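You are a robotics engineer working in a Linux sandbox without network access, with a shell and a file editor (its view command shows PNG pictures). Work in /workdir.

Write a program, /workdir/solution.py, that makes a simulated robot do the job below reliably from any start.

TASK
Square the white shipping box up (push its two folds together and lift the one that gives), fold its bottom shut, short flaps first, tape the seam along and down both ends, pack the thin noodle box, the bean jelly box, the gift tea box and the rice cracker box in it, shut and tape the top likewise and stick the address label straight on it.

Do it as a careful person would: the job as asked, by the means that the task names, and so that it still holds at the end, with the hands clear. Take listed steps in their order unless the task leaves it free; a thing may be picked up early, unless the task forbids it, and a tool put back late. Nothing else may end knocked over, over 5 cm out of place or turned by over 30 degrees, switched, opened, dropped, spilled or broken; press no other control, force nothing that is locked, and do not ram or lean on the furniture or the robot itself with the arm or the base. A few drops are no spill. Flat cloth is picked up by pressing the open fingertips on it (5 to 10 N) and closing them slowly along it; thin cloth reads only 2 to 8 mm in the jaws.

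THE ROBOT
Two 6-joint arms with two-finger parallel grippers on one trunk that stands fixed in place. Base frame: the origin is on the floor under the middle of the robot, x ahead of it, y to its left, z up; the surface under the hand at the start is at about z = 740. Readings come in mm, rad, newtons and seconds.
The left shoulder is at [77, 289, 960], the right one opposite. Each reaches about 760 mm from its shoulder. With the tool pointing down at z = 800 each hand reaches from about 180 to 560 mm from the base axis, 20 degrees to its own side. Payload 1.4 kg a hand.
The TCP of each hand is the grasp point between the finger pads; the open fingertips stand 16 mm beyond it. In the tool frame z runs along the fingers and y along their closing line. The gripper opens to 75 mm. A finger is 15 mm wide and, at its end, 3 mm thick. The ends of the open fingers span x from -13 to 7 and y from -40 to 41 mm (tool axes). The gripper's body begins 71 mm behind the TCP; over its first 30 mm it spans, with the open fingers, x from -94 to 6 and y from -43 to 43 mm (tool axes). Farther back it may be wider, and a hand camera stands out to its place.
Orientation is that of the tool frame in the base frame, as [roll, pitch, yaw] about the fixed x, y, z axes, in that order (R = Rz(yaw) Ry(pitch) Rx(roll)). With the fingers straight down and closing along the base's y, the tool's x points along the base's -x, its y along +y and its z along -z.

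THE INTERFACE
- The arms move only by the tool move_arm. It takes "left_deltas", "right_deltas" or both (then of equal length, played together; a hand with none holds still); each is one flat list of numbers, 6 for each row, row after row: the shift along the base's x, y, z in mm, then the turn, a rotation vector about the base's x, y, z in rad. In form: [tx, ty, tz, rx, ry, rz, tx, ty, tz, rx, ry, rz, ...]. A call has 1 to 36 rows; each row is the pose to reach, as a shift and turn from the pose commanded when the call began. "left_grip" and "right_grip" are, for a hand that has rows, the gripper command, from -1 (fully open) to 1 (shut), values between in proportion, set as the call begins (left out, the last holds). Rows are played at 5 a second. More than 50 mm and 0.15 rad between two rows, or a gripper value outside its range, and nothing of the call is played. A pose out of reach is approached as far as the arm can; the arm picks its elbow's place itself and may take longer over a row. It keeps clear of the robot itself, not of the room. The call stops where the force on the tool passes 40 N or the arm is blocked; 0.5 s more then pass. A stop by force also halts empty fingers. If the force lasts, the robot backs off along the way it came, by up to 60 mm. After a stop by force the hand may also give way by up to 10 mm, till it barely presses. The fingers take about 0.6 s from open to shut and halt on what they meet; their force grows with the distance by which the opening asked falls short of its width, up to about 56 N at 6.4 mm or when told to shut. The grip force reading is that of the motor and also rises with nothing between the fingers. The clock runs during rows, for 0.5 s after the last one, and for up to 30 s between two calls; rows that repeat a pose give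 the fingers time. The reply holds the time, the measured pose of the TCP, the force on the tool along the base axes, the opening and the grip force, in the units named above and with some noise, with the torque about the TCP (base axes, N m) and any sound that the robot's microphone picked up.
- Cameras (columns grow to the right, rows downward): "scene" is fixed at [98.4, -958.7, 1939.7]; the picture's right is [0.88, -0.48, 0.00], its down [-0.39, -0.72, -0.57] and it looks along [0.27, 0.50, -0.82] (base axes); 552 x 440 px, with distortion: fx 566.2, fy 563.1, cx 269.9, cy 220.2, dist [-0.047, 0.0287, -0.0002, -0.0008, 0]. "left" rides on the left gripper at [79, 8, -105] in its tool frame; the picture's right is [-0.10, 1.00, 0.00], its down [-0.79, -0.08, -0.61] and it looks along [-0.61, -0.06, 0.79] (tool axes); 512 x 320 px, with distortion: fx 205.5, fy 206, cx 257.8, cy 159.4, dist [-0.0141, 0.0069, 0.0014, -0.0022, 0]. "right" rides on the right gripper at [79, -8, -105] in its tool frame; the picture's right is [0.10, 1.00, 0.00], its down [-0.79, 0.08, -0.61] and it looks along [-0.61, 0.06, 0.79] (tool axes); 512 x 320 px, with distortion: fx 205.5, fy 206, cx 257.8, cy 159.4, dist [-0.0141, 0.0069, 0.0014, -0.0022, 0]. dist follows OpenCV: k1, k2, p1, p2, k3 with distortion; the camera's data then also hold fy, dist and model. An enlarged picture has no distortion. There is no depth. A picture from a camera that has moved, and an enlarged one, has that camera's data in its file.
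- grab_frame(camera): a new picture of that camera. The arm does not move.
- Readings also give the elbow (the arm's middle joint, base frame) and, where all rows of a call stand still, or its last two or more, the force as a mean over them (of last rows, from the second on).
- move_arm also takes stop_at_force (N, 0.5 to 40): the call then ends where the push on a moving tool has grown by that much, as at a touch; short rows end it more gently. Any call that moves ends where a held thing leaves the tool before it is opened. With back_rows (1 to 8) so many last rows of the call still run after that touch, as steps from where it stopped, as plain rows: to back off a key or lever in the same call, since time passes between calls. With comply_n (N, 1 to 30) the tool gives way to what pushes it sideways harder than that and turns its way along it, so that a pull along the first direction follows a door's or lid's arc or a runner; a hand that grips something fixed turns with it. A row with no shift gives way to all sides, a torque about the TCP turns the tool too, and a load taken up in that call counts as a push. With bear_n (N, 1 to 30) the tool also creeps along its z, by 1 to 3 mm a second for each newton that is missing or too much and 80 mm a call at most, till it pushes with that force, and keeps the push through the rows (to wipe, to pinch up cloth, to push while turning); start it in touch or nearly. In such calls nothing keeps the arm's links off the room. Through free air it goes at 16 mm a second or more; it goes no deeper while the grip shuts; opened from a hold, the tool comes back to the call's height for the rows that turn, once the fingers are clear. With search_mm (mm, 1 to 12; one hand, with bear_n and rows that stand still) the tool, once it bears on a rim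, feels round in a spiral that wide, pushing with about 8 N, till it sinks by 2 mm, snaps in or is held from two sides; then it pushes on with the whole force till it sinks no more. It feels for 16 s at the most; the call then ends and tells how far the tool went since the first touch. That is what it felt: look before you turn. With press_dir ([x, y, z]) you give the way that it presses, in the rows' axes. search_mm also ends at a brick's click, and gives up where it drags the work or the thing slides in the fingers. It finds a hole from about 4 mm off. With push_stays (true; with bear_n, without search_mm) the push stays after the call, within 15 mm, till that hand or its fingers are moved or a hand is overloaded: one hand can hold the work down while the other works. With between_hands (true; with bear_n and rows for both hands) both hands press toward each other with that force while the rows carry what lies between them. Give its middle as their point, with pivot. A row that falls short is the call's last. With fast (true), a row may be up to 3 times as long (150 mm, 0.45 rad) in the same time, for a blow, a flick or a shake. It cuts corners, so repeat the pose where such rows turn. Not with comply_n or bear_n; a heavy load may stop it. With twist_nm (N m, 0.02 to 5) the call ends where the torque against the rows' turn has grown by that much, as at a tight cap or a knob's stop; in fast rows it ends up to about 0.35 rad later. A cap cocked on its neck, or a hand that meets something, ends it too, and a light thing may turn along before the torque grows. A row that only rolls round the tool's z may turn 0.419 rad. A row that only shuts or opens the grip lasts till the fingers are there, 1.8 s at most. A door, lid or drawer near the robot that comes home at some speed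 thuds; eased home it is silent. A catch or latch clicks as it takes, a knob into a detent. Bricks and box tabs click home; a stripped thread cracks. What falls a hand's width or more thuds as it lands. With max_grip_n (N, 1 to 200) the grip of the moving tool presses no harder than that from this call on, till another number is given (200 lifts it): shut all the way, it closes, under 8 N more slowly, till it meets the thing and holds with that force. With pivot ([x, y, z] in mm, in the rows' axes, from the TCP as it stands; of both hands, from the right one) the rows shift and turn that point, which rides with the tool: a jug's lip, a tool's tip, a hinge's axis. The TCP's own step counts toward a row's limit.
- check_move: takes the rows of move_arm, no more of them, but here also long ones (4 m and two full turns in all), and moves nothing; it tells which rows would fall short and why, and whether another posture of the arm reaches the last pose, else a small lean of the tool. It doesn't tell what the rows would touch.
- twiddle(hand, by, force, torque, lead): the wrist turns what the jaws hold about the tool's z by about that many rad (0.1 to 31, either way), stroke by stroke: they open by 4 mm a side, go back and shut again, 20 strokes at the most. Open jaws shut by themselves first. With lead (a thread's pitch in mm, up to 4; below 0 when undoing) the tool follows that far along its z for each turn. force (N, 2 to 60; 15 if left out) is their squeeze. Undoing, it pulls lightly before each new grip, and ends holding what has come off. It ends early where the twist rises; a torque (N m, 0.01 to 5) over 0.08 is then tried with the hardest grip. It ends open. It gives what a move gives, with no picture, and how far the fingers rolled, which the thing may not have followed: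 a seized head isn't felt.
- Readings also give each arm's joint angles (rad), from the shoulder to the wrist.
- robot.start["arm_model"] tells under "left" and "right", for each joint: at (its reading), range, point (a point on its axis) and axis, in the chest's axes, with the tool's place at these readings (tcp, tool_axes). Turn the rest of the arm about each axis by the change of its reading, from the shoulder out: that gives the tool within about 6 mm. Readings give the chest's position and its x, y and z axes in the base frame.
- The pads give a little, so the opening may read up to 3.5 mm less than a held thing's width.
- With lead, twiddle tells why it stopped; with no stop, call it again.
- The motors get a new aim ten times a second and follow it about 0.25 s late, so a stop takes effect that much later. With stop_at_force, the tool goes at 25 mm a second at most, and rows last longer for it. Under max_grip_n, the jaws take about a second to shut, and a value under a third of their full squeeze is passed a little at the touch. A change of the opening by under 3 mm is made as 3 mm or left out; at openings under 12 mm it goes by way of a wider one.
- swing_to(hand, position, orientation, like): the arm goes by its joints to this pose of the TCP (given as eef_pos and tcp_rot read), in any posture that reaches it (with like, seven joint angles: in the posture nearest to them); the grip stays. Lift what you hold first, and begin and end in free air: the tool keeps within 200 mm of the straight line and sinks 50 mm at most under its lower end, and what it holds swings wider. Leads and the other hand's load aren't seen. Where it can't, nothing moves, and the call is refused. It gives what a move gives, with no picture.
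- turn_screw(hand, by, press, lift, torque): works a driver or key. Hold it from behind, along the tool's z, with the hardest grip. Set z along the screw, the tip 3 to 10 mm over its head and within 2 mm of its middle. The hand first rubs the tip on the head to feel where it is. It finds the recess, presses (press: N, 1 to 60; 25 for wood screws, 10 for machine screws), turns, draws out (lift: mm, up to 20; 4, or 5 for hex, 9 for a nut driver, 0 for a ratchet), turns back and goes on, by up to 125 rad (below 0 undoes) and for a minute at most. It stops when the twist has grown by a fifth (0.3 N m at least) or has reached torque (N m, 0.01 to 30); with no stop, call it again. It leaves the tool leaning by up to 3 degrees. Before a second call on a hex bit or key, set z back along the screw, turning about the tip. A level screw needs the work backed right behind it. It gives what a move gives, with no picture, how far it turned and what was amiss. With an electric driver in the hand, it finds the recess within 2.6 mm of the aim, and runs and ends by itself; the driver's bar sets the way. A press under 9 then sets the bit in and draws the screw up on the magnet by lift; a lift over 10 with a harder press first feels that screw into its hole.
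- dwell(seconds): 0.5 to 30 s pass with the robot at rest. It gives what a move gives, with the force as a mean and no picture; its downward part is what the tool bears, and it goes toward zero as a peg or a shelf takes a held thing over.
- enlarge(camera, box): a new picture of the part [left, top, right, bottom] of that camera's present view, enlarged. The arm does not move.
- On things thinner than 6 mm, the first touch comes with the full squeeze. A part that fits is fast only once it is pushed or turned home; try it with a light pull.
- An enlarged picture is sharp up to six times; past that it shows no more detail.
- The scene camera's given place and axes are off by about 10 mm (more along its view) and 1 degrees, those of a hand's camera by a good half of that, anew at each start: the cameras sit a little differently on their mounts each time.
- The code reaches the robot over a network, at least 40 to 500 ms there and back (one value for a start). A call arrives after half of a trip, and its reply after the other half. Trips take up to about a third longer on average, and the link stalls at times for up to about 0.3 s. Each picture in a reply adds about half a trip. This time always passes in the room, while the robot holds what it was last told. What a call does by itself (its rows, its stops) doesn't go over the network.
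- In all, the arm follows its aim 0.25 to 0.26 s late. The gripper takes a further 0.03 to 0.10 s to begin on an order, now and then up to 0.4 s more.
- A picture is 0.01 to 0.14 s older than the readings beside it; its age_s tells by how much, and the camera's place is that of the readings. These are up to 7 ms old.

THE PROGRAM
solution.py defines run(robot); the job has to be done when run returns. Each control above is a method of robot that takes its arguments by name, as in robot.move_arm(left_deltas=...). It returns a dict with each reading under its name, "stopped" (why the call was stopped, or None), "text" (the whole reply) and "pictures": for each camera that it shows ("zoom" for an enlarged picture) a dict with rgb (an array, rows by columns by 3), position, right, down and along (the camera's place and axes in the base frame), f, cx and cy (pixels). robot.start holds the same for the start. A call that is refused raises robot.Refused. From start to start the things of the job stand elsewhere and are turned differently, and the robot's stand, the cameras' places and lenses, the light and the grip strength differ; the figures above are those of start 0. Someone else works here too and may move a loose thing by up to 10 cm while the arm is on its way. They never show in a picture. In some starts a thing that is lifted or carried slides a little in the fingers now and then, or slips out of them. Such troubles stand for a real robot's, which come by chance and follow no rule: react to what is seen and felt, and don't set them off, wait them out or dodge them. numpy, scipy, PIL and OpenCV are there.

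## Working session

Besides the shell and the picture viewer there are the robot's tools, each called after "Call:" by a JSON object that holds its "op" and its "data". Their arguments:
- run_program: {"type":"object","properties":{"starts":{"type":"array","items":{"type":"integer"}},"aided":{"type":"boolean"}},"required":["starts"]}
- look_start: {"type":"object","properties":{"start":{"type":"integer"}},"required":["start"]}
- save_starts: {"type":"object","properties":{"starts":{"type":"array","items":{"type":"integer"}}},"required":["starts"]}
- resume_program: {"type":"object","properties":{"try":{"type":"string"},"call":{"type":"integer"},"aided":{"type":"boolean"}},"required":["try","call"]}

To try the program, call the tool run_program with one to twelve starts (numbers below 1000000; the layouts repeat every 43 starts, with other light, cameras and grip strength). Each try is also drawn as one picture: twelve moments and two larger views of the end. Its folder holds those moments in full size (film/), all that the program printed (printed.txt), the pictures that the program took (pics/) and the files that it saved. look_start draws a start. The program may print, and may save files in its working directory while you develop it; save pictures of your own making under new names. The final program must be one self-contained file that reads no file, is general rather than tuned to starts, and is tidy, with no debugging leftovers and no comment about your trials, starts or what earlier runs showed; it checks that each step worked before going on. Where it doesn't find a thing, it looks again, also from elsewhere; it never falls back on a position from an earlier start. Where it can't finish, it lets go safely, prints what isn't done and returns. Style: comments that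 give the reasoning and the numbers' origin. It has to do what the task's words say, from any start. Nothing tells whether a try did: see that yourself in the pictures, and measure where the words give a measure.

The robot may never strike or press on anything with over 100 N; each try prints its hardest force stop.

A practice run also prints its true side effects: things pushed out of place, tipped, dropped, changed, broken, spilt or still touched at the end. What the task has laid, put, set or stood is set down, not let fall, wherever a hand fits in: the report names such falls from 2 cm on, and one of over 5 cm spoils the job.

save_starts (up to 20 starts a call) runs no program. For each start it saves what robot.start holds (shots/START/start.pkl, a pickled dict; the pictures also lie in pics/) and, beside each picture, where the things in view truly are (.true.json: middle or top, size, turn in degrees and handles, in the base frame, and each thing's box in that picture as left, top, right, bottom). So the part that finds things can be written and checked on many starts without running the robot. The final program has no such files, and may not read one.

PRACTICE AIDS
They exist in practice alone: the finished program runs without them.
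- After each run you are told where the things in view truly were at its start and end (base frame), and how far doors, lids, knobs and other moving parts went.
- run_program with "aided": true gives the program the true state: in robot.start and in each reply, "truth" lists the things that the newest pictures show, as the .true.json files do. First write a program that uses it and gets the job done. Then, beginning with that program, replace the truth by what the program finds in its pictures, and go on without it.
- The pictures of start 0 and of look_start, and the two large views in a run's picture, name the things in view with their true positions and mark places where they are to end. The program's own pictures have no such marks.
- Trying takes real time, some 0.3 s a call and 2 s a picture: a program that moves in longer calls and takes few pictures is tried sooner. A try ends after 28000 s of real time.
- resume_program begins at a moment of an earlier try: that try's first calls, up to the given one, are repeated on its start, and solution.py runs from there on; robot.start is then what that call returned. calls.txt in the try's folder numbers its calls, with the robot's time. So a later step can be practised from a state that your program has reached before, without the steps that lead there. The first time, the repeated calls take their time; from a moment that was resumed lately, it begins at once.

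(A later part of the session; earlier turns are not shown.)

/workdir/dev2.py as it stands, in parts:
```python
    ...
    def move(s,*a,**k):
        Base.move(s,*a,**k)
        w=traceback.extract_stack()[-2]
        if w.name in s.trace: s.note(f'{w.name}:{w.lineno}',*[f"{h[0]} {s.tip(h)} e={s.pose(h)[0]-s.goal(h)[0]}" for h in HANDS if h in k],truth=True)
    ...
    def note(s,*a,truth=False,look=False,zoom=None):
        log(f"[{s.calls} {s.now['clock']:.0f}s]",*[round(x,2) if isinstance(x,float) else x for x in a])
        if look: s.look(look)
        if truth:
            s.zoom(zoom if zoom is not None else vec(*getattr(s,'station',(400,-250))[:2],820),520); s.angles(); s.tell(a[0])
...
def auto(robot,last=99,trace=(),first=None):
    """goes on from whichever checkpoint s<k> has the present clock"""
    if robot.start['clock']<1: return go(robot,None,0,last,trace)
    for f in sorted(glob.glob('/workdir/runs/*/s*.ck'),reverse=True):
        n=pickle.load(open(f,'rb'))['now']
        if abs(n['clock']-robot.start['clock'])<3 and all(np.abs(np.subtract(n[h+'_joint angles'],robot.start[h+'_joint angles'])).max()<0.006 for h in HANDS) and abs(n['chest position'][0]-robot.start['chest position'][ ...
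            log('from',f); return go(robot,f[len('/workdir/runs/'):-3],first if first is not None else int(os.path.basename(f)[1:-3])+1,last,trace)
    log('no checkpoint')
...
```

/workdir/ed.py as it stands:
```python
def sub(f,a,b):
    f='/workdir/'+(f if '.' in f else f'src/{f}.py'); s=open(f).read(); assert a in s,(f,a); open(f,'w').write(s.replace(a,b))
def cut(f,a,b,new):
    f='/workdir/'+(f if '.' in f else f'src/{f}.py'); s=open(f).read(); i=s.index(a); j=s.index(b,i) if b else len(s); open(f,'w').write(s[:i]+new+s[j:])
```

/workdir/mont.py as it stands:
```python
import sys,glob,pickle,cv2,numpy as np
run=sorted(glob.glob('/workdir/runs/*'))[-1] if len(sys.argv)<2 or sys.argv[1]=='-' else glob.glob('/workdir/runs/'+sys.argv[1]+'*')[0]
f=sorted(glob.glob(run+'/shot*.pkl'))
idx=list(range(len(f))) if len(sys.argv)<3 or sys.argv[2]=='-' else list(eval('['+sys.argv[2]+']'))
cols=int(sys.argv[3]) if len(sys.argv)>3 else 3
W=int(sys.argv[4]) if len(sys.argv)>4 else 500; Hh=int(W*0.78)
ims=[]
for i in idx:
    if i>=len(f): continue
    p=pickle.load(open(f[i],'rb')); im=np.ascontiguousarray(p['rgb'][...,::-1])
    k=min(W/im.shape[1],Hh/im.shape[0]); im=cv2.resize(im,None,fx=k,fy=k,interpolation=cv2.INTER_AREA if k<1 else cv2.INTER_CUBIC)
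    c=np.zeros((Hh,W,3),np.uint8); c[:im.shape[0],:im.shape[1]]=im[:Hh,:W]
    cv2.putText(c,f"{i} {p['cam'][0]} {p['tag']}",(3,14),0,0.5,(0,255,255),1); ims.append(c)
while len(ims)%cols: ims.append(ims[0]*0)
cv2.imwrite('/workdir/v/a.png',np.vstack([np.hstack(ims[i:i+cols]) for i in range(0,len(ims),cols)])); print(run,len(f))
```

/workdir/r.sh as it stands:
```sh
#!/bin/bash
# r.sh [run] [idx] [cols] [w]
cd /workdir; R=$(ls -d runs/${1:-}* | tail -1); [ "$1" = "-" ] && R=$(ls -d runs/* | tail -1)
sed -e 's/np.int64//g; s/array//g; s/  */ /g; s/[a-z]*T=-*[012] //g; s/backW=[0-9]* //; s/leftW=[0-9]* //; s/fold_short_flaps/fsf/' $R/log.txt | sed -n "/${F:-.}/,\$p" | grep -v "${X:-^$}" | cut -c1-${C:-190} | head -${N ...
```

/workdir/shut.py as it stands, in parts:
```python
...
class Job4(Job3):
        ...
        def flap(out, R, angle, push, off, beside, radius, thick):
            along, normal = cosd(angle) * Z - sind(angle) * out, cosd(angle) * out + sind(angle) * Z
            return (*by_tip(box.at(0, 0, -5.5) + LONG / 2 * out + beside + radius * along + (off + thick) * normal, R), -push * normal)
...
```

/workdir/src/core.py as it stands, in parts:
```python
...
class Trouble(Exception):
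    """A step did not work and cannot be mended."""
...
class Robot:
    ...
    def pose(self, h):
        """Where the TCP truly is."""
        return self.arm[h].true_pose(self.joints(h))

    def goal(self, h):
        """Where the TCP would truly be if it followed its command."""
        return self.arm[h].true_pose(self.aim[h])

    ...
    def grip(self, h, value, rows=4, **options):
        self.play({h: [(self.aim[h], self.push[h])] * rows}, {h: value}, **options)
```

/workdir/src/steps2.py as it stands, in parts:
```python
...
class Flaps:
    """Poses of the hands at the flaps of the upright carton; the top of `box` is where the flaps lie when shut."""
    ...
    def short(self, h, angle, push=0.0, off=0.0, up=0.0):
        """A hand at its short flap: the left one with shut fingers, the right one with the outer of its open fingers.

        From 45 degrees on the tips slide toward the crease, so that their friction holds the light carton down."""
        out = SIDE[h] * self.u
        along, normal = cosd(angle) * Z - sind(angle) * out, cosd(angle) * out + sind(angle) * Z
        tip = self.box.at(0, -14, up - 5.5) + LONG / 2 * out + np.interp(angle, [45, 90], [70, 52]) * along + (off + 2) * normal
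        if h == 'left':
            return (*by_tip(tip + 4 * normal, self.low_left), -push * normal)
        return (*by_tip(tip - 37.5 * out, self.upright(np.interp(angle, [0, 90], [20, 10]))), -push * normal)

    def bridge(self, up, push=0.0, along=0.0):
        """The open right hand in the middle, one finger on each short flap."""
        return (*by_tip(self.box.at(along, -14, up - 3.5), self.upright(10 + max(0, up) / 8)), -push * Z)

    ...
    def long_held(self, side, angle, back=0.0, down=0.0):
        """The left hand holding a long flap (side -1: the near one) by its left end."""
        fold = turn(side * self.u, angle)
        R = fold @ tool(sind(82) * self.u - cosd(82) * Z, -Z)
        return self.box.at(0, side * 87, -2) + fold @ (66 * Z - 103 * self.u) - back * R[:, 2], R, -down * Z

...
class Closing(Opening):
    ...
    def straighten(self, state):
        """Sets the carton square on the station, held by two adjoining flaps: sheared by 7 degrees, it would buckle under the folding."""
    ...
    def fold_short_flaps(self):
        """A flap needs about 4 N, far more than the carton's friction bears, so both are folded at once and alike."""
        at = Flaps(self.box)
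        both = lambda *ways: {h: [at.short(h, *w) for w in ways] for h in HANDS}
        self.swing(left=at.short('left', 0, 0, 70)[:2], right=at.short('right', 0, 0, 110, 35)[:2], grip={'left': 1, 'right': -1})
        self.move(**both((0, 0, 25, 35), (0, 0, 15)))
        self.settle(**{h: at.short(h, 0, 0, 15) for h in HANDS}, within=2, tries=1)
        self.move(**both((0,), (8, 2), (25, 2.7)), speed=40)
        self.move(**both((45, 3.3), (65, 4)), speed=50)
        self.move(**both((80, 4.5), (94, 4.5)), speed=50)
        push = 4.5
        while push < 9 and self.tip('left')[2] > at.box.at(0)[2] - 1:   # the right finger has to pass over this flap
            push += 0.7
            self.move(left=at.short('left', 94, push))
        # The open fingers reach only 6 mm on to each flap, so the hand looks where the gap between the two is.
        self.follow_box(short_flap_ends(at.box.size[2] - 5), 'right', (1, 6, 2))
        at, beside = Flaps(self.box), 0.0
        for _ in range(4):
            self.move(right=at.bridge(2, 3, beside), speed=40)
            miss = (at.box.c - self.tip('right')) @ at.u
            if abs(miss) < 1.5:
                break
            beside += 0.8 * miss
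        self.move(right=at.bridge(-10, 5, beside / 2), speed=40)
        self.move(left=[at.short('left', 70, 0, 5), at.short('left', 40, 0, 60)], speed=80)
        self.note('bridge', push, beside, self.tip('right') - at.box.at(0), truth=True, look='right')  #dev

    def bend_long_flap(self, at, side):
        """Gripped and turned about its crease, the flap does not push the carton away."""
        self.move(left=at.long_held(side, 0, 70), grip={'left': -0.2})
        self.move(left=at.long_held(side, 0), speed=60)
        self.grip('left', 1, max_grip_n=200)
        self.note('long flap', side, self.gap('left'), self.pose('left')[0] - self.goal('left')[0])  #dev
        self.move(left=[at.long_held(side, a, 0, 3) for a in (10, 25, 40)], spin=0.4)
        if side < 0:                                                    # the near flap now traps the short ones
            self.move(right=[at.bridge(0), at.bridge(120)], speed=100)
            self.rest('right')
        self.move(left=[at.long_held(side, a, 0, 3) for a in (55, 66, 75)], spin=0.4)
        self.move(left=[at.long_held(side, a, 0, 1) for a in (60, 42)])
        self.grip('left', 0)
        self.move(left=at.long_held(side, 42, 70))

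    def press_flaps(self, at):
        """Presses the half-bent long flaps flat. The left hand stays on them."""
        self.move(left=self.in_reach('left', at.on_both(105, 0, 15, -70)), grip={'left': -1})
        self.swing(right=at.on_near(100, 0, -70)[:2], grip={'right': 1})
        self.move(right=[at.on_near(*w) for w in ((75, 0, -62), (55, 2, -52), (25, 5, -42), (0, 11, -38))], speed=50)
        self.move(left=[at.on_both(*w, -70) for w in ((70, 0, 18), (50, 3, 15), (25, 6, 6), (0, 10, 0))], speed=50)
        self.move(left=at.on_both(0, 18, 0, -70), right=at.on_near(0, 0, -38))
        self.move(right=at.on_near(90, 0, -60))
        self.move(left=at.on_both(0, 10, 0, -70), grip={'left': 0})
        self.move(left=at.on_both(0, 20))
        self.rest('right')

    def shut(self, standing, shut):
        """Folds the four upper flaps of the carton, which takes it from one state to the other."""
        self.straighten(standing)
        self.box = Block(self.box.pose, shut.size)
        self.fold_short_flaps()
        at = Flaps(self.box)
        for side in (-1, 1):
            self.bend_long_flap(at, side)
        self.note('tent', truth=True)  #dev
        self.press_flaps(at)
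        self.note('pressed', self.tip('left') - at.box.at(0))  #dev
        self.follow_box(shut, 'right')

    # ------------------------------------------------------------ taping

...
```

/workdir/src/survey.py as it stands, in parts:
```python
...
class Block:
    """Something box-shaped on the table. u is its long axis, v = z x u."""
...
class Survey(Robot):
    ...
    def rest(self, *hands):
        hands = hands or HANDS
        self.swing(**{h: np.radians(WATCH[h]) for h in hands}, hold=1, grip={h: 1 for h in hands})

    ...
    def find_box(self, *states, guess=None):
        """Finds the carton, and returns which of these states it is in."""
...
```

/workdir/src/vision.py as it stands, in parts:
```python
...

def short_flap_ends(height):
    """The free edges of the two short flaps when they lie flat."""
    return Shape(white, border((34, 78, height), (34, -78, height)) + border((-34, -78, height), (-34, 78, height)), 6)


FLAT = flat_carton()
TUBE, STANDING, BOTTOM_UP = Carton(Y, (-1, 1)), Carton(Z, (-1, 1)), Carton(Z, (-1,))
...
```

```bash
cd /workdir && N=90 C=220 ./r.sh 069 - 6 300
```

```text
from /workdir/runs/067_start9/s3.ck
== 4 folding the bottom shut
[126 257s] box
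 ang backB=0 frontB=0 leftB=0 rightB=-0 rightW=82 ('box', [382.0, -260.0, 876.0], -87.0, 90)
[129 257s] find the carton (([ 467.6, -267.1, -86.5, 8.7]), 283, 416, 96)
[131 266s] straighten:63 l [ 377. -206. 982.4] e=[-0.7 0.8 -5.6] r [ 482. -387.8 976.2] e=[-0.8 -0.2 -1.9]
 ang backB=0 frontB=0 leftB=0 rightB=-0 rightW=82 ('box', [382.0, -260.0, 876.0], -87.0, 90)
[133 268s] straighten:64 l [ 376.7 -205.2 983.8] e=[-1. 1.7 -4.3] r [ 482.1 -387.3 975.9] e=[-0.6 0.3 -2.2]
 ang backB=0 frontB=-0 leftB=0 rightB=-1 rightW=81 ('box', [381.0, -259.0, 877.0], -86.0, 90)
[134 268s] straighten 2.5 2.8
[135 272s] straighten:68 l [ 312.5 -212.6 984. ] e=[-0.4 1.4 -4. ] r [ 406.4 -386.9 976.4] e=[-1.4 -1.8 -1.7]
 ang backB=0 frontB=0 leftB=0 rightB=1 rightW=90 ('box', [313.0, -266.0, 878.0], -90.0, 90)
[137 274s] straighten:70 l [ 313.1 -213.5 984.5] e=[ 0.2 0.5 -3.6] r [ 406.2 -386.7 976.3] e=[-1.5 -1.7 -1.8]
 ang backB=0 frontB=0 leftB=0 rightB=0 rightW=90 ('box', [312.0, -266.0, 876.0], -90.0, 90)
[139 275s] straighten:71 l [ 312.5 -213.8 1051.1] e=[-0.5 0.2 3. ] r [ 406.2 -385. 1038.6] e=[-1.5 -0. 0.5]
 ang backB=0 frontB=0 leftB=0 rightB=0 rightW=90 ('box', [312.0, -266.0, 876.0], -90.0, 90)
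[141 280s] box
 ang backB=0 frontB=0 rightB=0 rightW=90 ('box', [312.0, -266.0, 876.0], -90.0, 90)
[144 280s] find the carton (([ 397.6, -266.9, -89.5, 0.2]), 261, 426, 90)
[146 287s] fsf:80 l [ 382.2 -124.8 998.3] e=[-0.1 1.3 4.5] r [ 384.9 -368.1 993.7] e=[ 0.5 -1.6 -0.1]
 ang backB=0 frontB=0 leftB=0 rightB=0 rightW=90 ('box', [312.0, -266.0, 876.0], -90.0, 90)
[149 291s] fsf:82 l [ 385.5 -164. 987.2] e=[ 2.7 7. -2.3] r [ 384.2 -331.2 988.6] e=[ 0.1 -8.8 0.5]
 ang backB=0 frontB=0 leftB=19 rightB=14 rightW=89 ('box', [311.0, -264.0, 876.0], -90.0, 90)
[151 293s] fsf:83 l [ 384.8 -198.1 959.2] e=[1.8 2.6 3.7] r [ 384.8 -298.9 957.2] e=[ 0.8 -4.2 5.4]
 ang backB=0 frontB=0 leftB=59 rightB=57 rightW=89 ('box', [312.0, -264.0, 876.0], -90.0, 90)
[153 295s] fsf:84 l [ 383.2 -198.6 929.2] e=[0.3 0.9 2.9] r [ 385.6 -295.3 923.4] e=[1.7 2.2 1.2]
 ang backB=0 frontB=0 leftB=89 rightB=93 rightW=89 ('box', [312.0, -264.0, 876.0], -90.0, 90)
[155 297s] fsf:88 l [ 381.8 -196. 922.7] e=[-1.1 3.2 -3.4]
 ang backB=0 frontB=0 leftB=97 rightB=93 rightW=89 ('box', [312.0, -264.0, 876.0], -90.0, 90)
[157 297s] follow [ 397.6 -266.9 -89.5] [ 403.6 -268.1 -90.5] 12 36
[158 299s] fsf:93 r [ 383.4 -277.8 924.7] e=[ -0. -10. -3.1]
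 ang backB=0 frontB=0 leftB=97 rightB=90 rightW=88 ('box', [310.0, -256.0, 876.0], -90.0, 90)
[160 301s] fsf:93 r [ 381.7 -268.5 924.6] e=[-1.6 -9.3 -3.2]
 ang backB=0 frontB=0 leftB=97 rightB=90 rightW=88 ('box', [310.0, -251.0, 876.0], -91.0, 90)
[162 303s] fsf:98 r [ 381.8 -269.9 915.1] e=[-1.5 -6.4 -0.7]
 ang backB=0 frontB=0 leftB=97 rightB=98 rightW=88 ('box', [310.0, -251.0, 876.0], -91.0, 90)
[164 306s] fsf:99 l [ 382.8 -142.5 1016.5] e=[ 0.4 -1.1 -3.2]
 ang backB=0 frontB=0 leftB=57 rightB=99 rightW=88 ('box', [310.0, -251.0, 876.0], -91.0, 90)
[165 306s] bridge 5.2 -8.55 [-15.7 -3.6 -14.2]
 ang backB=0 frontB=0 leftB=57 rightB=99 rightW=88 ('box', [310.0, -251.0, 876.0], -91.0, 90)
[168 309s] bend_long_flap:104 l [ 308.7 -112.5 1000.2] e=[-0.5 -1.2 -0.6]
 ang backB=0 frontB=0 leftB=57 rightB=99 rightW=88 ('box', [310.0, -251.0, 876.0], -91.0, 90)
[170 311s] bend_long_flap:105 l [ 310.1 -178.8 992.4] e=[0.3 1.8 1.3]
 ang backB=0 frontB=0 leftB=57 rightB=99 rightW=88 ('box', [310.0, -251.0, 876.0], -91.0, 90)
[172 313s] long flap -1 2.5 [-1.2 0.9 2. ]
[173 316s] bend_long_flap:108 l [ 360.8 -182.8 1004.9] e=[ 9.7 -2.5 27.7]
 ang backB=0 backT=12 frontB=8 leftB=58 rightB=100 rightW=92 ('box', [340.0, -253.0, 891.0], -91.0, 96)
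[175 319s] bend_long_flap:110 r [ 384.3 -267.5 1042.7] e=[ 0.9 -0.4 -3.1]
 ang backB=0 frontB=8 leftB=58 rightB=100 rightW=92 ('box', [325.0, -254.0, 908.0], -95.0, 101)
[178 325s] bend_long_flap:112 l [ 399.3 -177.6 1025.8] e=[27. 2.3 79. ]
 ang backB=0 frontB=8 leftB=58 rightB=100 rightW=92 ('box', [349.0, -243.0, 922.0], -98.0, 107)
[180 327s] bend_long_flap:113 l [ 370.9 -188.8 1030.8] e=[17.8 -8.5 53.7]
 ang backB=0 frontB=8 leftB=59 rightB=100 rightW=92 ('box', [322.0, -254.0, 922.0], -95.0, 108)
[183 331s] bend_long_flap:115 l [ 358.2 -113.6 984.3] e=[-0.1 -2.8 2.3]
 ang backB=0 frontB=2 leftB=58 rightB=60 rightW=90 ('box', [317.0, -170.0, 886.0], -115.0, 93)
[185 334s] bend_long_flap:104 l [ 478. -110.5 1000.5] e=[-4.8 -0.9 -0.4]
 ang backB=0 frontB=1 leftB=57 rightB=60 rightW=88 ('box', [411.0, -150.0, 878.0], -138.0, 90)
[187 336s] bend_long_flap:105 l [ 483.2 -177.7 997.2] e=[-0.4 1.3 6. ]
 ang backB=0 frontB=1 leftB=57 rightB=60 rightW=88 ('box', [422.0, -217.0, 876.0], -135.0, 90)
[189 339s] long flap 1 2.5 [-0.6 -0.4 6.1]
[190 342s] bend_long_flap:108 l [ 438.4 -179.6 980.2] e=[-4.1 -0.2 4. ]
 ang backB=-1 frontB=-35 frontT=-6 leftB=56 rightB=59 rightW=88 ('box', [483.0, -281.0, 879.0], -91.0, 86)
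[192 345s] bend_long_flap:112 l [ 414.8 -182.1 944.8] e=[-6.9 -2.4 1. ]
 ang backB=-1 frontB=-70 frontT=-6 leftB=56 rightB=59 rightW=87 ('box', [481.0, -283.0, 877.0], -92.0, 86)
[194 347s] bend_long_flap:113 l [ 439.6 -180.2 978.3] e=[-1.4 -0.8 3.4]
 ang backB=-1 frontB=-44 leftB=56 rightB=59 rightW=87 ('box', [486.0, -281.0, 879.0], -91.0, 90)
[197 350s] bend_long_flap:115 l [ 431.6 -111.2 978.6] e=[-2.4 -1.1 -3.2]
 ang backB=-1 frontB=-35 leftB=56 rightB=59 rightW=87 ('box', [482.0, -279.0, 876.0], -92.0, 90)
[198 350s] tent
 ang backB=-1 frontB=-35 leftB=56 rightB=59 rightW=87 ('box', [482.0, -279.0, 876.0], -92.0, 90)
[200 354s] press_flaps:119 l [ 405.6 -188. 1042.1] e=[-0.4 0.8 3.2]
 ang backB=-1 frontB=-35 leftB=56 rightB=59 rightW=87 ('box', [482.0, -279.0, 876.0], -92.0, 90)
[203 363s] press_flaps:121 r [ 342.3 -326. 903.7] e=[-16.1 -7.8 -27.1]
 ang backB=-1 frontB=-35 leftB=56 rightB=59 rightW=87 ('box', [482.0, -279.0, 876.0], -92.0, 90)
[205 368s] press_flaps:122 l [ 398.2 -190.2 926.2] e=[ 1.3 6.5 -7.2]
 ang backB=-1 frontB=-37 leftB=62 rightB=59 rightW=93 ('box', [447.0, -279.0, 872.0], -92.0, 76)
[207 370s] press_flaps:123 l [ 395.2 -186.7 920.5] e=[ -1.6 9.8 -12.7] r [ 357.8 -317.5 929.7] e=[-2. -0.1 -2. ]
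 ang backB=-2 frontB=-34 frontT=5 leftB=63 rightB=59 rightW=93 ('box', [443.0, -279.0, 871.0], -92.0, 76)
[209 372s] press_flaps:124 r [ 336.8 -315.9 1018.2] e=[-1.1 1.7 -3.5]
 ang backB=-2 frontB=-34 frontT=5 leftB=63 rightB=59 rightW=93 ('box', [443.0, -279.0, 871.0], -92.0, 76)
[211 374s] press_flaps:125 l [ 392. -184.5 899.9] e=[ -4.5 11.5 -32.8]
 ang backB=-1 frontB=5 frontT=8 leftB=64 rightB=59 rightW=90 ('box', [444.0, -278.0, 844.0], -91.0, 54)
[213 376s] press_flaps:126 l [ 386.2 -185.7 891.6] e=[-10.4 14.9 -40.7]
 ang backB=-1 frontB=5 frontT=8 leftB=64 rightB=59 rightW=90 ('box', [443.0, -280.0, 841.0], -90.0, 52)
[215 381s] pressed [-11.7 81.6 -38.5]
[216 381s] follow [ 397.6 -266.9 -89.5] [ 398.8 -263.3 -88.8] 19 191
## checkpoint s4 call 216 t 381.0
DONE
/workdir/runs/069_start9 45
```

View /workdir/v/a.png

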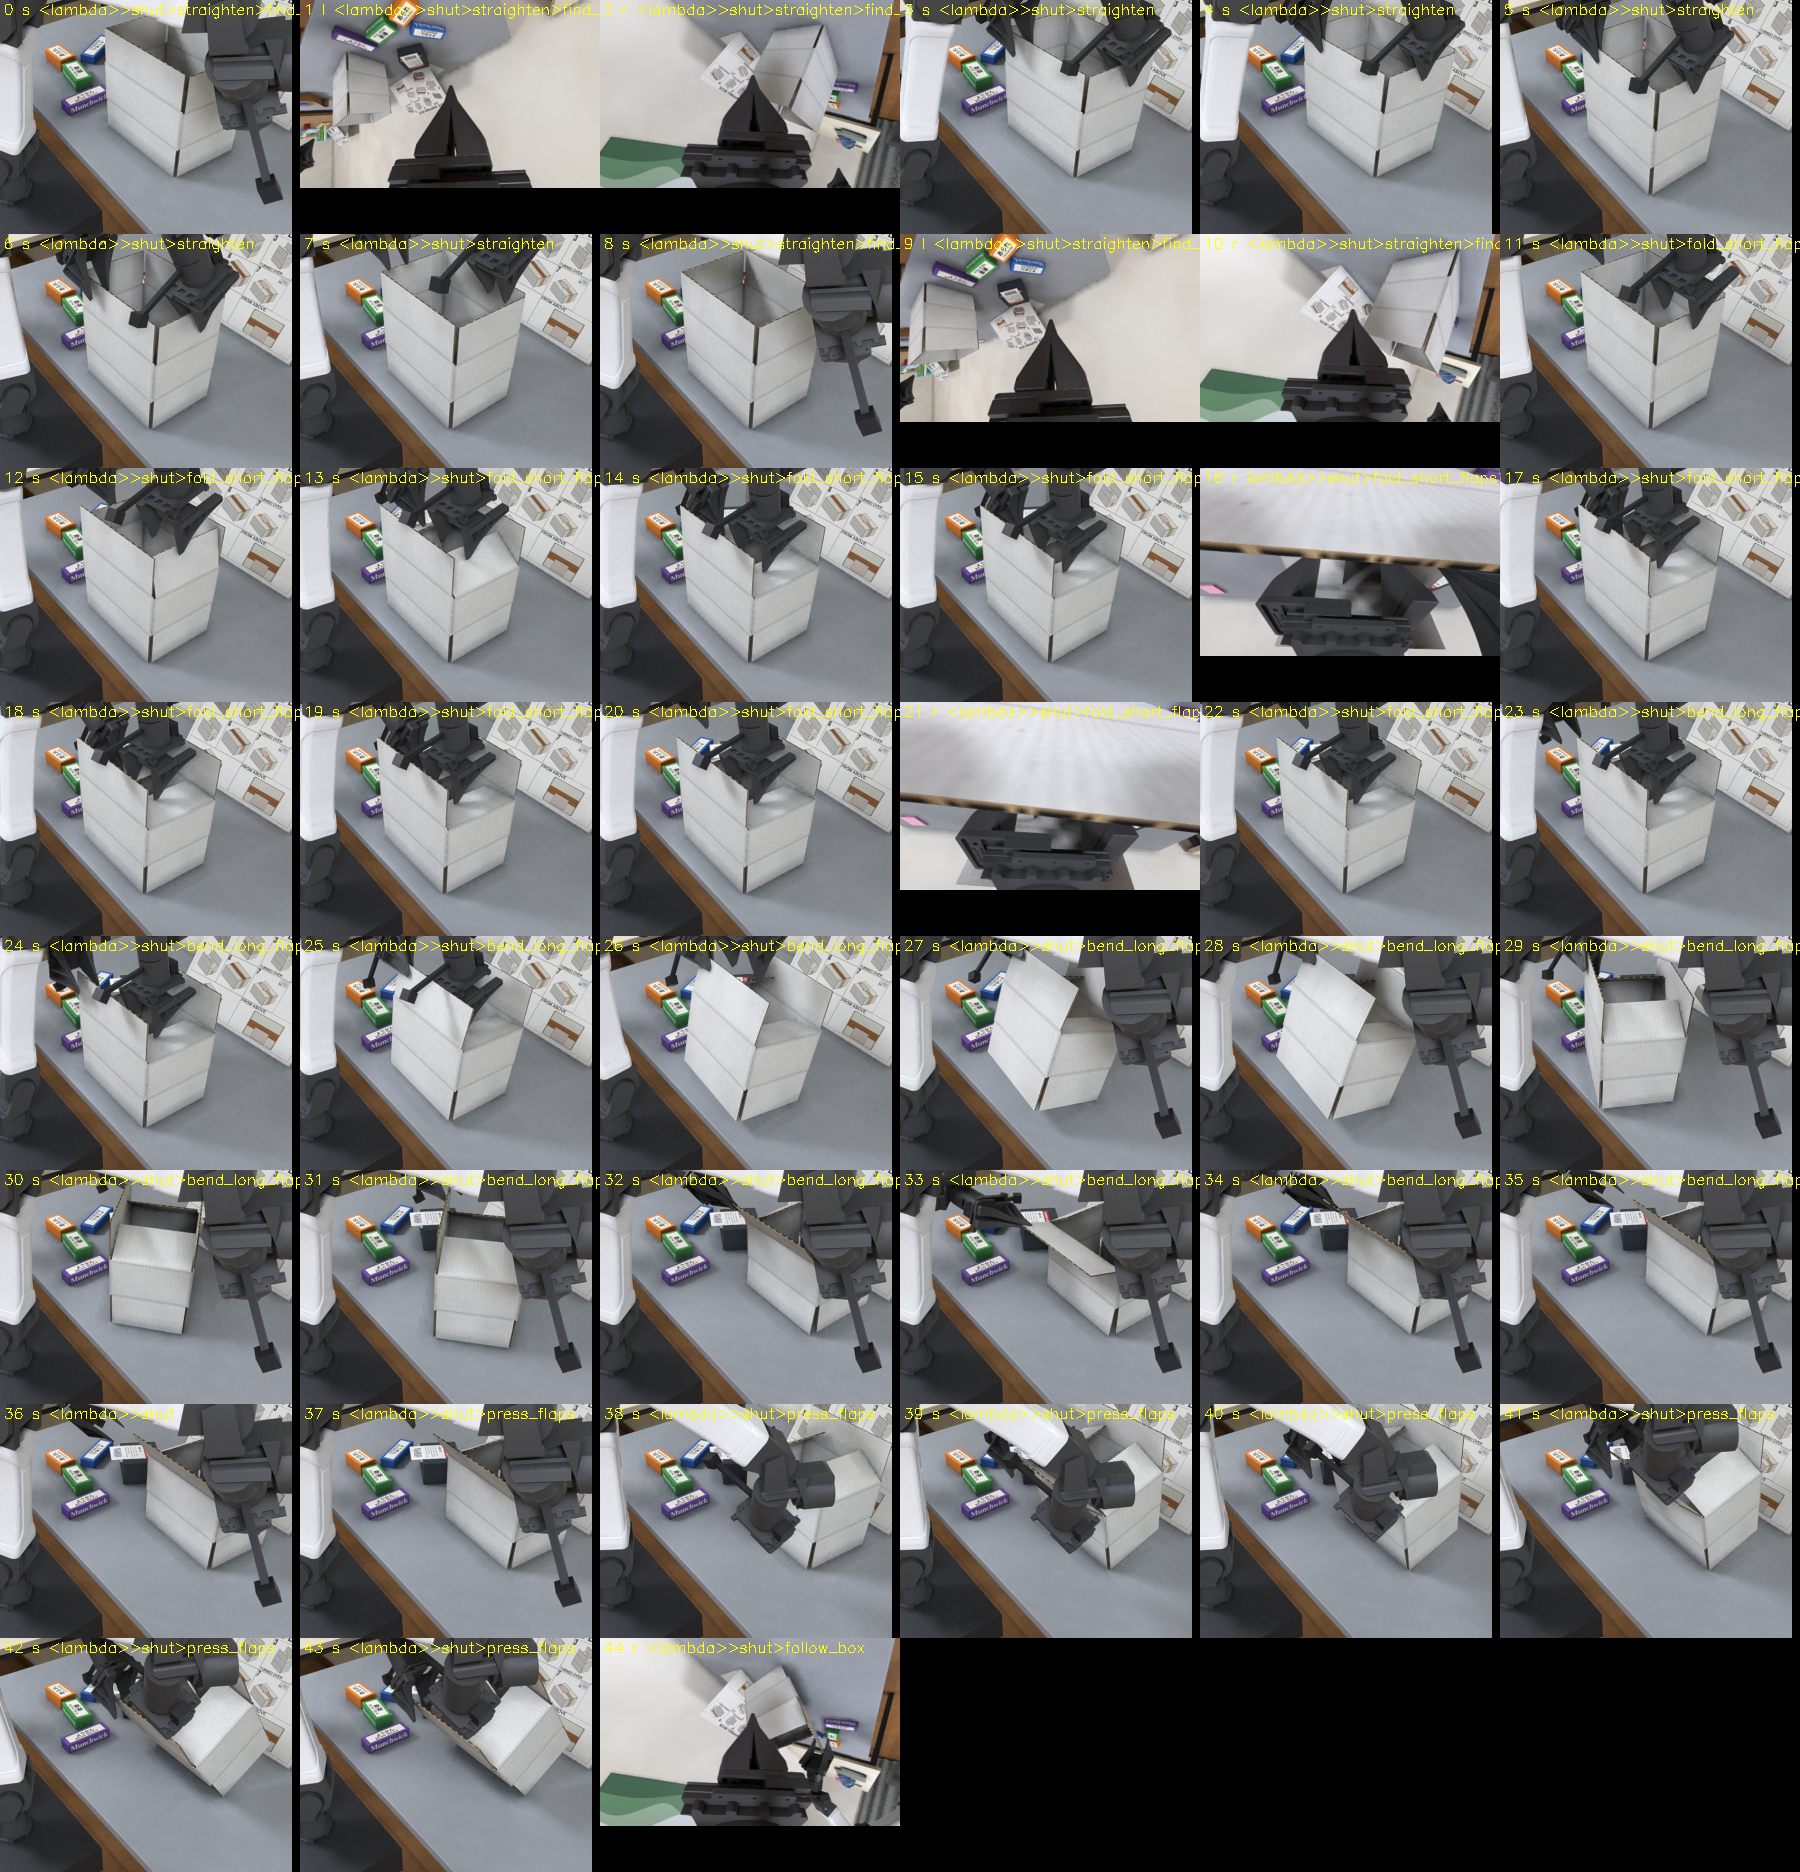

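```bash
cd /workdir
python3 - <<'E'
from ed import *
sub('steps2',"np.interp(angle, [45, 90], [70, 52])","np.interp(angle, [45, 90], [70, 62])")
cut('steps2',"        # The open fingers reach only 6 mm","        self.move(left=[at.short('left', 70, 0, 5)","""        # The carton follows the sliding finger by some mm. Sunk 20 mm, the fingers' wedges still hold both flaps if they are 13 mm off.
        self.move(right=at.bridge(2, 3, -14), speed=40)
        self.move(right=at.bridge(-20, 5, -5), speed=40)
""")
sub('steps2',"self.note('bridge', push, beside, self.tip('right') - at.box.at(0), truth=True, look='right')","self.note('bridge', push, self.tip('right') - at.box.at(0), look='left')")
cut('steps2',"    def bend_long_flap","    def press_flaps",'''    def bend_long_flap(self, at, side):
        """Gripped and turned about its crease, the flap does not push the carton away. Returns False if it jams on a short flap."""
        self.move(left=at.long_held(side, 0, 70), grip={'left': -0.2})
        self.move(left=at.long_held(side, 0), speed=60)
        self.grip('left', 1, max_grip_n=200)
        self.note('long flap', side, self.gap('left'), self.pose('left')[0] - self.goal('left')[0])  #dev
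        bends = self.gap('left') > 1.5
        if bends:
            self.move(left=[at.long_held(side, a, 0, 3) for a in (10, 22, 35)], spin=0.4)
            bends = (self.pose('left')[0] - self.goal('left')[0])[2] < 13          # a jammed flap lifts the carton and the hand
        if not bends:
            self.move(left=[at.long_held(side, a) for a in (20, 0)])
            self.grip('left', 0)
            self.move(left=at.long_held(side, 0, 70))
        if side < 0:                                                    # the near flap now traps the short ones
            self.move(right=[at.bridge(0), at.bridge(120)], speed=100)
            self.rest('right')
        if bends:
            self.move(left=[at.long_held(side, a, 0, 3) for a in (50, 64, 75)], spin=0.4)
            self.move(left=[at.long_held(side, a, 0, 1) for a in (60, 42)])
            self.grip('left', 0)
            self.move(left=at.long_held(side, 42, 70))
        return bends

''')
cut('steps2',"        self.straighten(standing)","        self.note('tent'",'''        self.straighten(standing)
        for _ in range(3):
            self.box = Block(self.box.pose, shut.size)
            self.fold_short_flaps()
            at = Flaps(self.box)
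            if all(self.bend_long_flap(at, side) for side in (-1, 1)):
                break
            self.rest()
            self.find_box(standing)
        else:
            raise Trouble('the long flaps do not fold over the short ones')
''')
cut('vision',"def short_flap_ends","FLAT = flat","")
E
python3 dry2.py 9 7 | cut -c1-500
cat > solution.py <<'E'
import sys; sys.path.insert(0,'/workdir')
from dev2 import *
def run(robot): auto(robot,5,('fold_short_flaps','press_flaps','bend_long_flap'))
E
```

```text
9 ok 1052 [ 400. -265.  -90.] [ 297.7 -716.3    3. ] 2hn pn pj ht pt hc pc  fold_short_flaps:90 r arm 2; fold_short_flaps:91 r arm 2; fold_short_flaps:92 l arm 3 (5s)
7 ok 1024 [ 400. -275.  -90.] [ 303.5 -730.2    3. ] 2pj hn pn ht pt pc  fold_short_flaps:90 r arm 2; fold_short_flaps:91 r arm 2; fold_short_flaps:92 l arm 3 (6s)
```

Call:
{"op": "resume_program", "data": {"try": "067_start9", "call": 126, "aided": true}}

```text
start 9: the program ran to its end; ended at 586 s after 159 calls; force stops 0; side effects: none; picture: runs/070_start9/film.png
truly, at the start (base frame, mm): thin noodle box middle [551.0, 170.0, 754.0], turned -151.0 degrees; white shipping box inside top [370.0, -297.0, 828.0], turned -59.0 degrees; bean jelly box middle [376.0, -35.0, 755.0], turned -1.0 degrees; gift tea box middle [414.0, 69.0, 760.0], turned -98.0 degrees; rice cracker box middle [425.0, 187.0, 760.0], turned 93.0 degrees; address label middle [575.0, 29.0, 815.0], turned -121.0 degrees; white shipping box left bottom flap middle [313.0, -291.0, 749.0], turned to 0.0 degrees (shut 90.0, open 0.0); white shipping box left wall middle [391.0, -244.0, 749.0], turned to 2.0 degrees (shut 90.0, open 0.0); white shipping box front bottom flap middle [328.0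, -323.0, 742.0], turned to 0.0 degrees (shut 90.0, open 0.0); white shipping box left top flap middle [468.0, -198.0, 749.0], turned to 0.0 degrees (shut 90.0, open 0.0); white shipping box front top flap middle [489.0, -226.0, 742.0], turned to 0.0 degrees (shut 90.0, open 0.0); white shipping box back bottom flap middle [415.0, -469.0, 752.0], turned to 0.0 degrees (shut 90.0, open 0.0); white shipping box back wall middle [496.0, -420.0, 752.0], turned to 178.0 degrees (shut 90.0, open 0.0); white shipping box right bottom flap middle [437.0, -497.0, 745.0], turned to -0.0 degrees (shut 90.0, open 0.0); white shipping box back top flap middle [576.0, -372.0, 752.0], turned to 0.0 degrees (shut 90.0, open 0.0); label feeder middle [597.0, 16.0, 777.0], turned -121.0 degrees
truly, at the end (base frame, mm): white shipping box middle [487.0, -262.0, 876.0], turned 92.0 degrees; thin noodle box middle [551.0, 170.0, 754.0], turned -151.0 degrees; white shipping box inside top [400.0, -266.0, 921.0], turned 92.0 degrees; bean jelly box middle [376.0, -35.0, 755.0], turned -1.0 degrees; gift tea box middle [414.0, 69.0, 760.0], turned -98.0 degrees; rice cracker box middle [425.0, 187.0, 760.0], turned 93.0 degrees; address label middle [575.0, 29.0, 815.0], turned -121.0 degrees; white shipping box left wall middle [405.0, -387.0, 876.0], turned to 90.0 degrees (shut 90.0, open 0.0); white shipping box left bottom flap middle [403.0, -344.0, 923.0], turned to 90.0 degrees (shut 90.0, open 0.0); blue tape gun middle [298.0, -719.0, 769.0], turned 3.0 degrees; white shipping box left top flap middle [405.0, -387.0, 787.0], turned to 1.2 degrees (shut 90.0, open 0.0); white shipping box back bottom flap middle [357.0, -267.0, 927.0], turned to 90.3 degrees (shut 90.0, open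 0.0); white shipping box front bottom flap middle [444.0, -264.0, 927.0], turned to 90.2 degrees (shut 90.0, open 0.0); white shipping box back wall middle [313.0, -269.0, 876.0], turned to 90.0 degrees (shut 90.0, open 0.0); white shipping box back top flap middle [313.0, -269.0, 783.0], turned to 0.0 degrees (shut 90.0, open 0.0); white shipping box right bottom flap middle [397.0, -187.0, 923.0], turned to 90.0 degrees (shut 90.0, open 0.0)
truly, parts that move: white shipping box left bottom flap turns from 90 (shut) to 0 (open) degrees: 0 at the start, 0 to 97.6 on the way, 90 at the end; white shipping box left wall turns from 90 (shut) to 0 (open) degrees: 2 at the start, 2 to 90 on the way, 90 at the end; white shipping box front bottom flap turns from 90 (shut) to 0 (open) degrees: 0 at the start, 0 to 90.3 on the way, 90.2 at the end; white shipping box left top flap turns from 90 (shut) to 0 (open) degrees: 0 at the start, 0 to 1.3 on the way, 1.2 at the end; white shipping box front top flap turns from 90 (shut) to 0 (open) degrees: 0 at the start, -0.1 to 1.9 on the way, 1.2 at the end; white shipping box back bottom flap turns from 90 (shut) to 0 (open) degrees: 0 at the start, 0 to 90.3 on the way, 90.3 at the end; white shipping box back wall turns from 90 (shut) to 0 (open) degrees: 178 at the start, 90 to 178 on the way, 90 at the end; white shipping box right bottom flap turns from 90 (shut) to 0 (open) degrees: -0 at the start, -0.5 to 105.7 on the way, 90 at the end
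```

```bash
cd /workdir && F=fsf:84 N=75 C=170 ./r.sh 070 - 8 240; ls runs/070_start9/*.ck
```

```text
[148 294s] fsf:84 l [ 384.5 -205.8 923.5] e=[ 0.3 2.6 -1.8] r [ 386.1 -286. 923.5] e=[1.4 0.8 2. ]
 ang backB=0 frontB=0 leftB=94 rightB=93 rightW=89 ('box', [313.0, -264.0, 876.0], -90.0, 90)
[150 296s] fsf:90 r [ 383. -261.9 924.8] e=[-1.2 -9. -3. ]
 ang backB=0 frontB=0 leftB=94 rightB=90 rightW=88 ('box', [311.0, -258.0, 876.0], -90.0, 90)
[152 298s] fsf:91 r [ 383.1 -266.7 904. ] e=[-1.3 -5. -1.8]
 ang backB=0 frontB=0 leftB=98 rightB=106 rightW=88 ('box', [311.0, -258.0, 876.0], -90.0, 90)
[154 301s] fsf:92 l [ 383.9 -142.8 1018.3] e=[ 0.2 -2.2 -1.6]
 ang backB=0 frontB=0 leftB=96 rightB=106 rightW=88 ('box', [311.0, -258.0, 876.0], -90.0, 90)
[155 301s] bridge 4.5 [-15.4 -0.3 -25.3]
[157 303s] bend_long_flap:97 l [ 312.7 -110.3 998.9] e=[ 2.3 -0. -1.8]
 ang backB=0 frontB=0 leftB=96 rightB=106 rightW=88 ('box', [311.0, -258.0, 876.0], -90.0, 90)
[159 306s] bend_long_flap:98 l [ 310.8 -176.5 991.1] e=[-0.1 3.1 0.1]
 ang backB=0 frontB=0 leftB=96 rightB=106 rightW=88 ('box', [311.0, -258.0, 876.0], -90.0, 90)
[161 308s] long flap -1 2.8 [-0. 2.2 1.5]
[162 310s] bend_long_flap:103 l [ 348.1 -176.2 981. ] e=[0.7 3.2 1.4]
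 ang backB=0 frontB=33 leftB=96 rightB=106 rightW=89 ('box', [311.0, -258.0, 876.0], -90.0, 90)
[164 313s] bend_long_flap:110 r [ 383.9 -266.5 1043. ] e=[-0.5 -0.3 -2.8]
 ang backB=0 frontB=33 leftB=88 rightB=84 rightW=89 ('box', [311.0, -258.0, 876.0], -90.0, 90)
[167 320s] bend_long_flap:113 l [ 373.2 -178.9 945.1] e=[0.5 0.3 1.3]
 ang backB=0 frontB=73 leftB=89 rightB=88 ('box', [312.0, -262.0, 877.0], -89.0, 90)
[169 322s] bend_long_flap:114 l [ 355.4 -179.2 975.2] e=[1.8 0.1 0.4]
 ang backB=0 frontB=42 leftB=88 rightB=86 rightW=89 ('box', [312.0, -261.0, 876.0], -90.0, 90)
[172 326s] bend_long_flap:116 l [ 360.1 -112.2 981. ] e=[ 0.4 -2.3 -0.9]
 ang backB=0 frontB=35 leftB=87 rightB=84 rightW=89 ('box', [312.0, -261.0, 876.0], -90.0, 90)
[174 328s] bend_long_flap:97 l [ 482.2 -110.4 1003.2] e=[-2.1 -1.3 2.3]
 ang backB=0 frontB=35 leftB=87 rightB=84 rightW=89 ('box', [312.0, -261.0, 876.0], -90.0, 90)
[176 330s] bend_long_flap:98 l [ 483.7 -177.4 994. ] e=[-1.2 1. 2.8]
 ang backB=0 frontB=35 leftB=87 rightB=84 rightW=89 ('box', [312.0, -261.0, 876.0], -90.0, 90)
[178 333s] long flap 1 2.8 [-1.1 0.6 4.5]
[179 335s] bend_long_flap:103 l [ 447.1 -177.2 983.2] e=[-1.1 1.5 3.6]
 ang backB=32 frontB=30 leftB=85 rightB=86 rightW=90 ('box', [311.0, -262.0, 876.0], -90.0, 90)
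[181 339s] bend_long_flap:113 l [ 422.1 -178.2 944.3] e=[-1.1 0.7 0.5]
 ang backB=74 frontB=30 leftB=88 rightB=89 ('box', [314.0, -261.0, 876.0], -90.0, 90)
[183 341s] bend_long_flap:114 l [ 442.5 -178.9 975.4] e=[ 0.2 -0.2 0.6]
 ang backB=43 frontB=30 leftB=86 rightB=87 rightW=89 ('box', [315.0, -265.0, 876.0], -90.0, 90)
[186 344s] bend_long_flap:116 l [ 435.1 -108.8 980. ] e=[-0.2 0.6 -1.9]
 ang backB=36 frontB=30 leftB=86 rightB=86 rightW=90 ('box', [315.0, -264.0, 876.0], -89.0, 90)
[187 344s] tent
 ang backB=36 frontB=30 leftB=86 rightB=86 rightW=90 ('box', [315.0, -264.0, 876.0], -89.0, 90)
[189 348s] press_flaps:121 l [ 407.9 -186.7 1042.9] e=[0.7 1.3 4. ]
 ang backB=36 frontB=30 leftB=86 rightB=86 rightW=90 ('box', [315.0, -264.0, 876.0], -89.0, 90)
[192 357s] press_flaps:123 r [ 361.4 -319.5 929.8] e=[ 0.6 -2.9 -1.9]
 ang backB=35 frontB=90 leftB=90 rightB=90 rightW=90 ('box', [314.0, -264.0, 876.0], -89.0, 90)
[194 362s] press_flaps:124 l [ 412.5 -193.2 935.1] e=[13.7 3. 1.3]
 ang backB=75 frontB=90 leftB=90 rightB=90 rightW=90 ('box', [314.0, -264.0, 876.0], -89.0, 90)
[196 364s] press_flaps:125 l [ 410. -192.9 927.1] e=[11.3 3.2 -6.6] r [ 361.9 -317.5 932.5] e=[ 1. -1.1 0.7]
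 ang backB=84 frontB=90 leftB=90 rightB=90 rightW=90 ('box', [313.0, -264.0, 876.0], -89.0, 90)
[198 366s] press_flaps:126 r [ 339.6 -315.5 1020.9] e=[ 0.8 1. -0.9]
 ang backB=84 frontB=90 leftB=90 rightB=90 rightW=90 ('box', [313.0, -264.0, 876.0], -89.0, 90)
[200 368s] press_flaps:127 l [ 397.4 -196.4 929.6] e=[-0.5 -0.2 -4.3]
 ang backB=90 frontB=90 leftB=90 rightB=90 rightW=90 ('box', [313.0, -264.0, 876.0], -89.0, 90)
[202 370s] press_flaps:128 l [ 394.6 -197.7 923.4] e=[ -3.2 3.3 -10.2]
 ang backB=90 frontB=90 leftB=90 rightB=90 rightW=90 ('box', [313.0, -264.0, 876.0], -89.0, 90)
[204 375s] pressed [-3.6 68.2 -5.6]
[205 375s] follow [ 398.5 -266.2 -89.6] [ 400.6 -264.3 -89.4] 77 192
## checkpoint s4 call 205 t 374.9
== 5 taping the bottom
[207 382s] find the tape gun (([ 295.9, -720. , 3.1, 0. ]), 33, 49, 18)
[215 400s] gun up
 ang backB=90 frontB=90 leftB=90 rightB=90 ('box', [313.0, -264.0, 876.0], -89.0, 90)
 true gun ([405, -564, 1004], 90, 90) expected [ 402.1 -562.3 1005.5] gap 21.8
 ~ heard: rip, rip call 223
 ~ heard: rip, rip, rip call 224
 ~ heard: rip, rip, rip call 227
 ~ heard: snap call 229
[237 462s] box
 ang backB=90 frontB=90 leftB=90 rightB=90 rightW=90 ('box', [313.0, -264.0, 876.0], -89.0, 90)
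[240 462s] find the carton (([ 398.8, -263. , -89.2, 0. ]), 193, 396, 48)
[240 462s] strip
 ang backB=90 frontB=90 leftB=90 rightB=90 rightW=90 ('box', [313.0, -264.0, 876.0], -89.0, 90)
## checkpoint strip189 call 241 t 461.6
[244 480s] box
 ang backB=90 frontB=90 leftB=90 rightB=90 rightW=90 ('box', [390.0, -179.0, 876.0], -178.0, 90)
 true box [ 393.5 -266.5 876. ] -177.4
[247 480s] find the carton (([ 391.9, -268. , 2.8, 0. ]), 188, 323, 69)
/workdir/runs/070_start9 55
runs/070_start9/s4.ck
runs/070_start9/s5.ck
runs/070_start9/spun189.ck
runs/070_start9/strip189.ck
```

```bash
cd /workdir && F='checkpoint strip' N=40 C=170 ./r.sh 070 $(seq -s, 26 54) 6 320
```

```text
## checkpoint strip189 call 241 t 461.6
[244 480s] box
 ang backB=90 frontB=90 leftB=90 rightB=90 rightW=90 ('box', [390.0, -179.0, 876.0], -178.0, 90)
 true box [ 393.5 -266.5 876. ] -177.4
[247 480s] find the carton (([ 391.9, -268. , 2.8, 0. ]), 188, 323, 69)
[250 498s] box
 ang backB=90 frontB=90 leftB=90 rightB=90 ('box', [487.0, -263.0, 876.0], 92.0, 90)
[253 498s] find the carton (([ 398.7, -266.5, -87.6, 0. ]), 217, 396, 79)
## checkpoint spun189 call 253 t 497.7
[255 506s] find the tape gun (([ 297.1, -721.5, 3.1, 0. ]), 35, 50, 20)
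[263 528s] gun up
 ang backB=90 frontB=90 leftB=90 rightB=90 rightW=90 ('box', [487.0, -263.0, 876.0], 92.0, 90)
 true gun ([413, -566, 1004], 91, 90) expected [ 410.7 -564.3 1006.2] gap 21.8
 ~ heard: rip, rip, rip call 268
 ~ heard: rip, rip call 269
 ~ heard: rip call 272
 ~ heard: snap call 274
[282 584s] box
 ang backB=90 frontB=90 leftB=90 rightB=90 ('box', [487.0, -262.0, 876.0], 92.0, 90)
[285 584s] find the carton (([ 398.6, -265.1, -87.5, 0. ]), 206, 396, 65)
## checkpoint s5 call 285 t 584.3
DONE
/workdir/runs/070_start9 55
```

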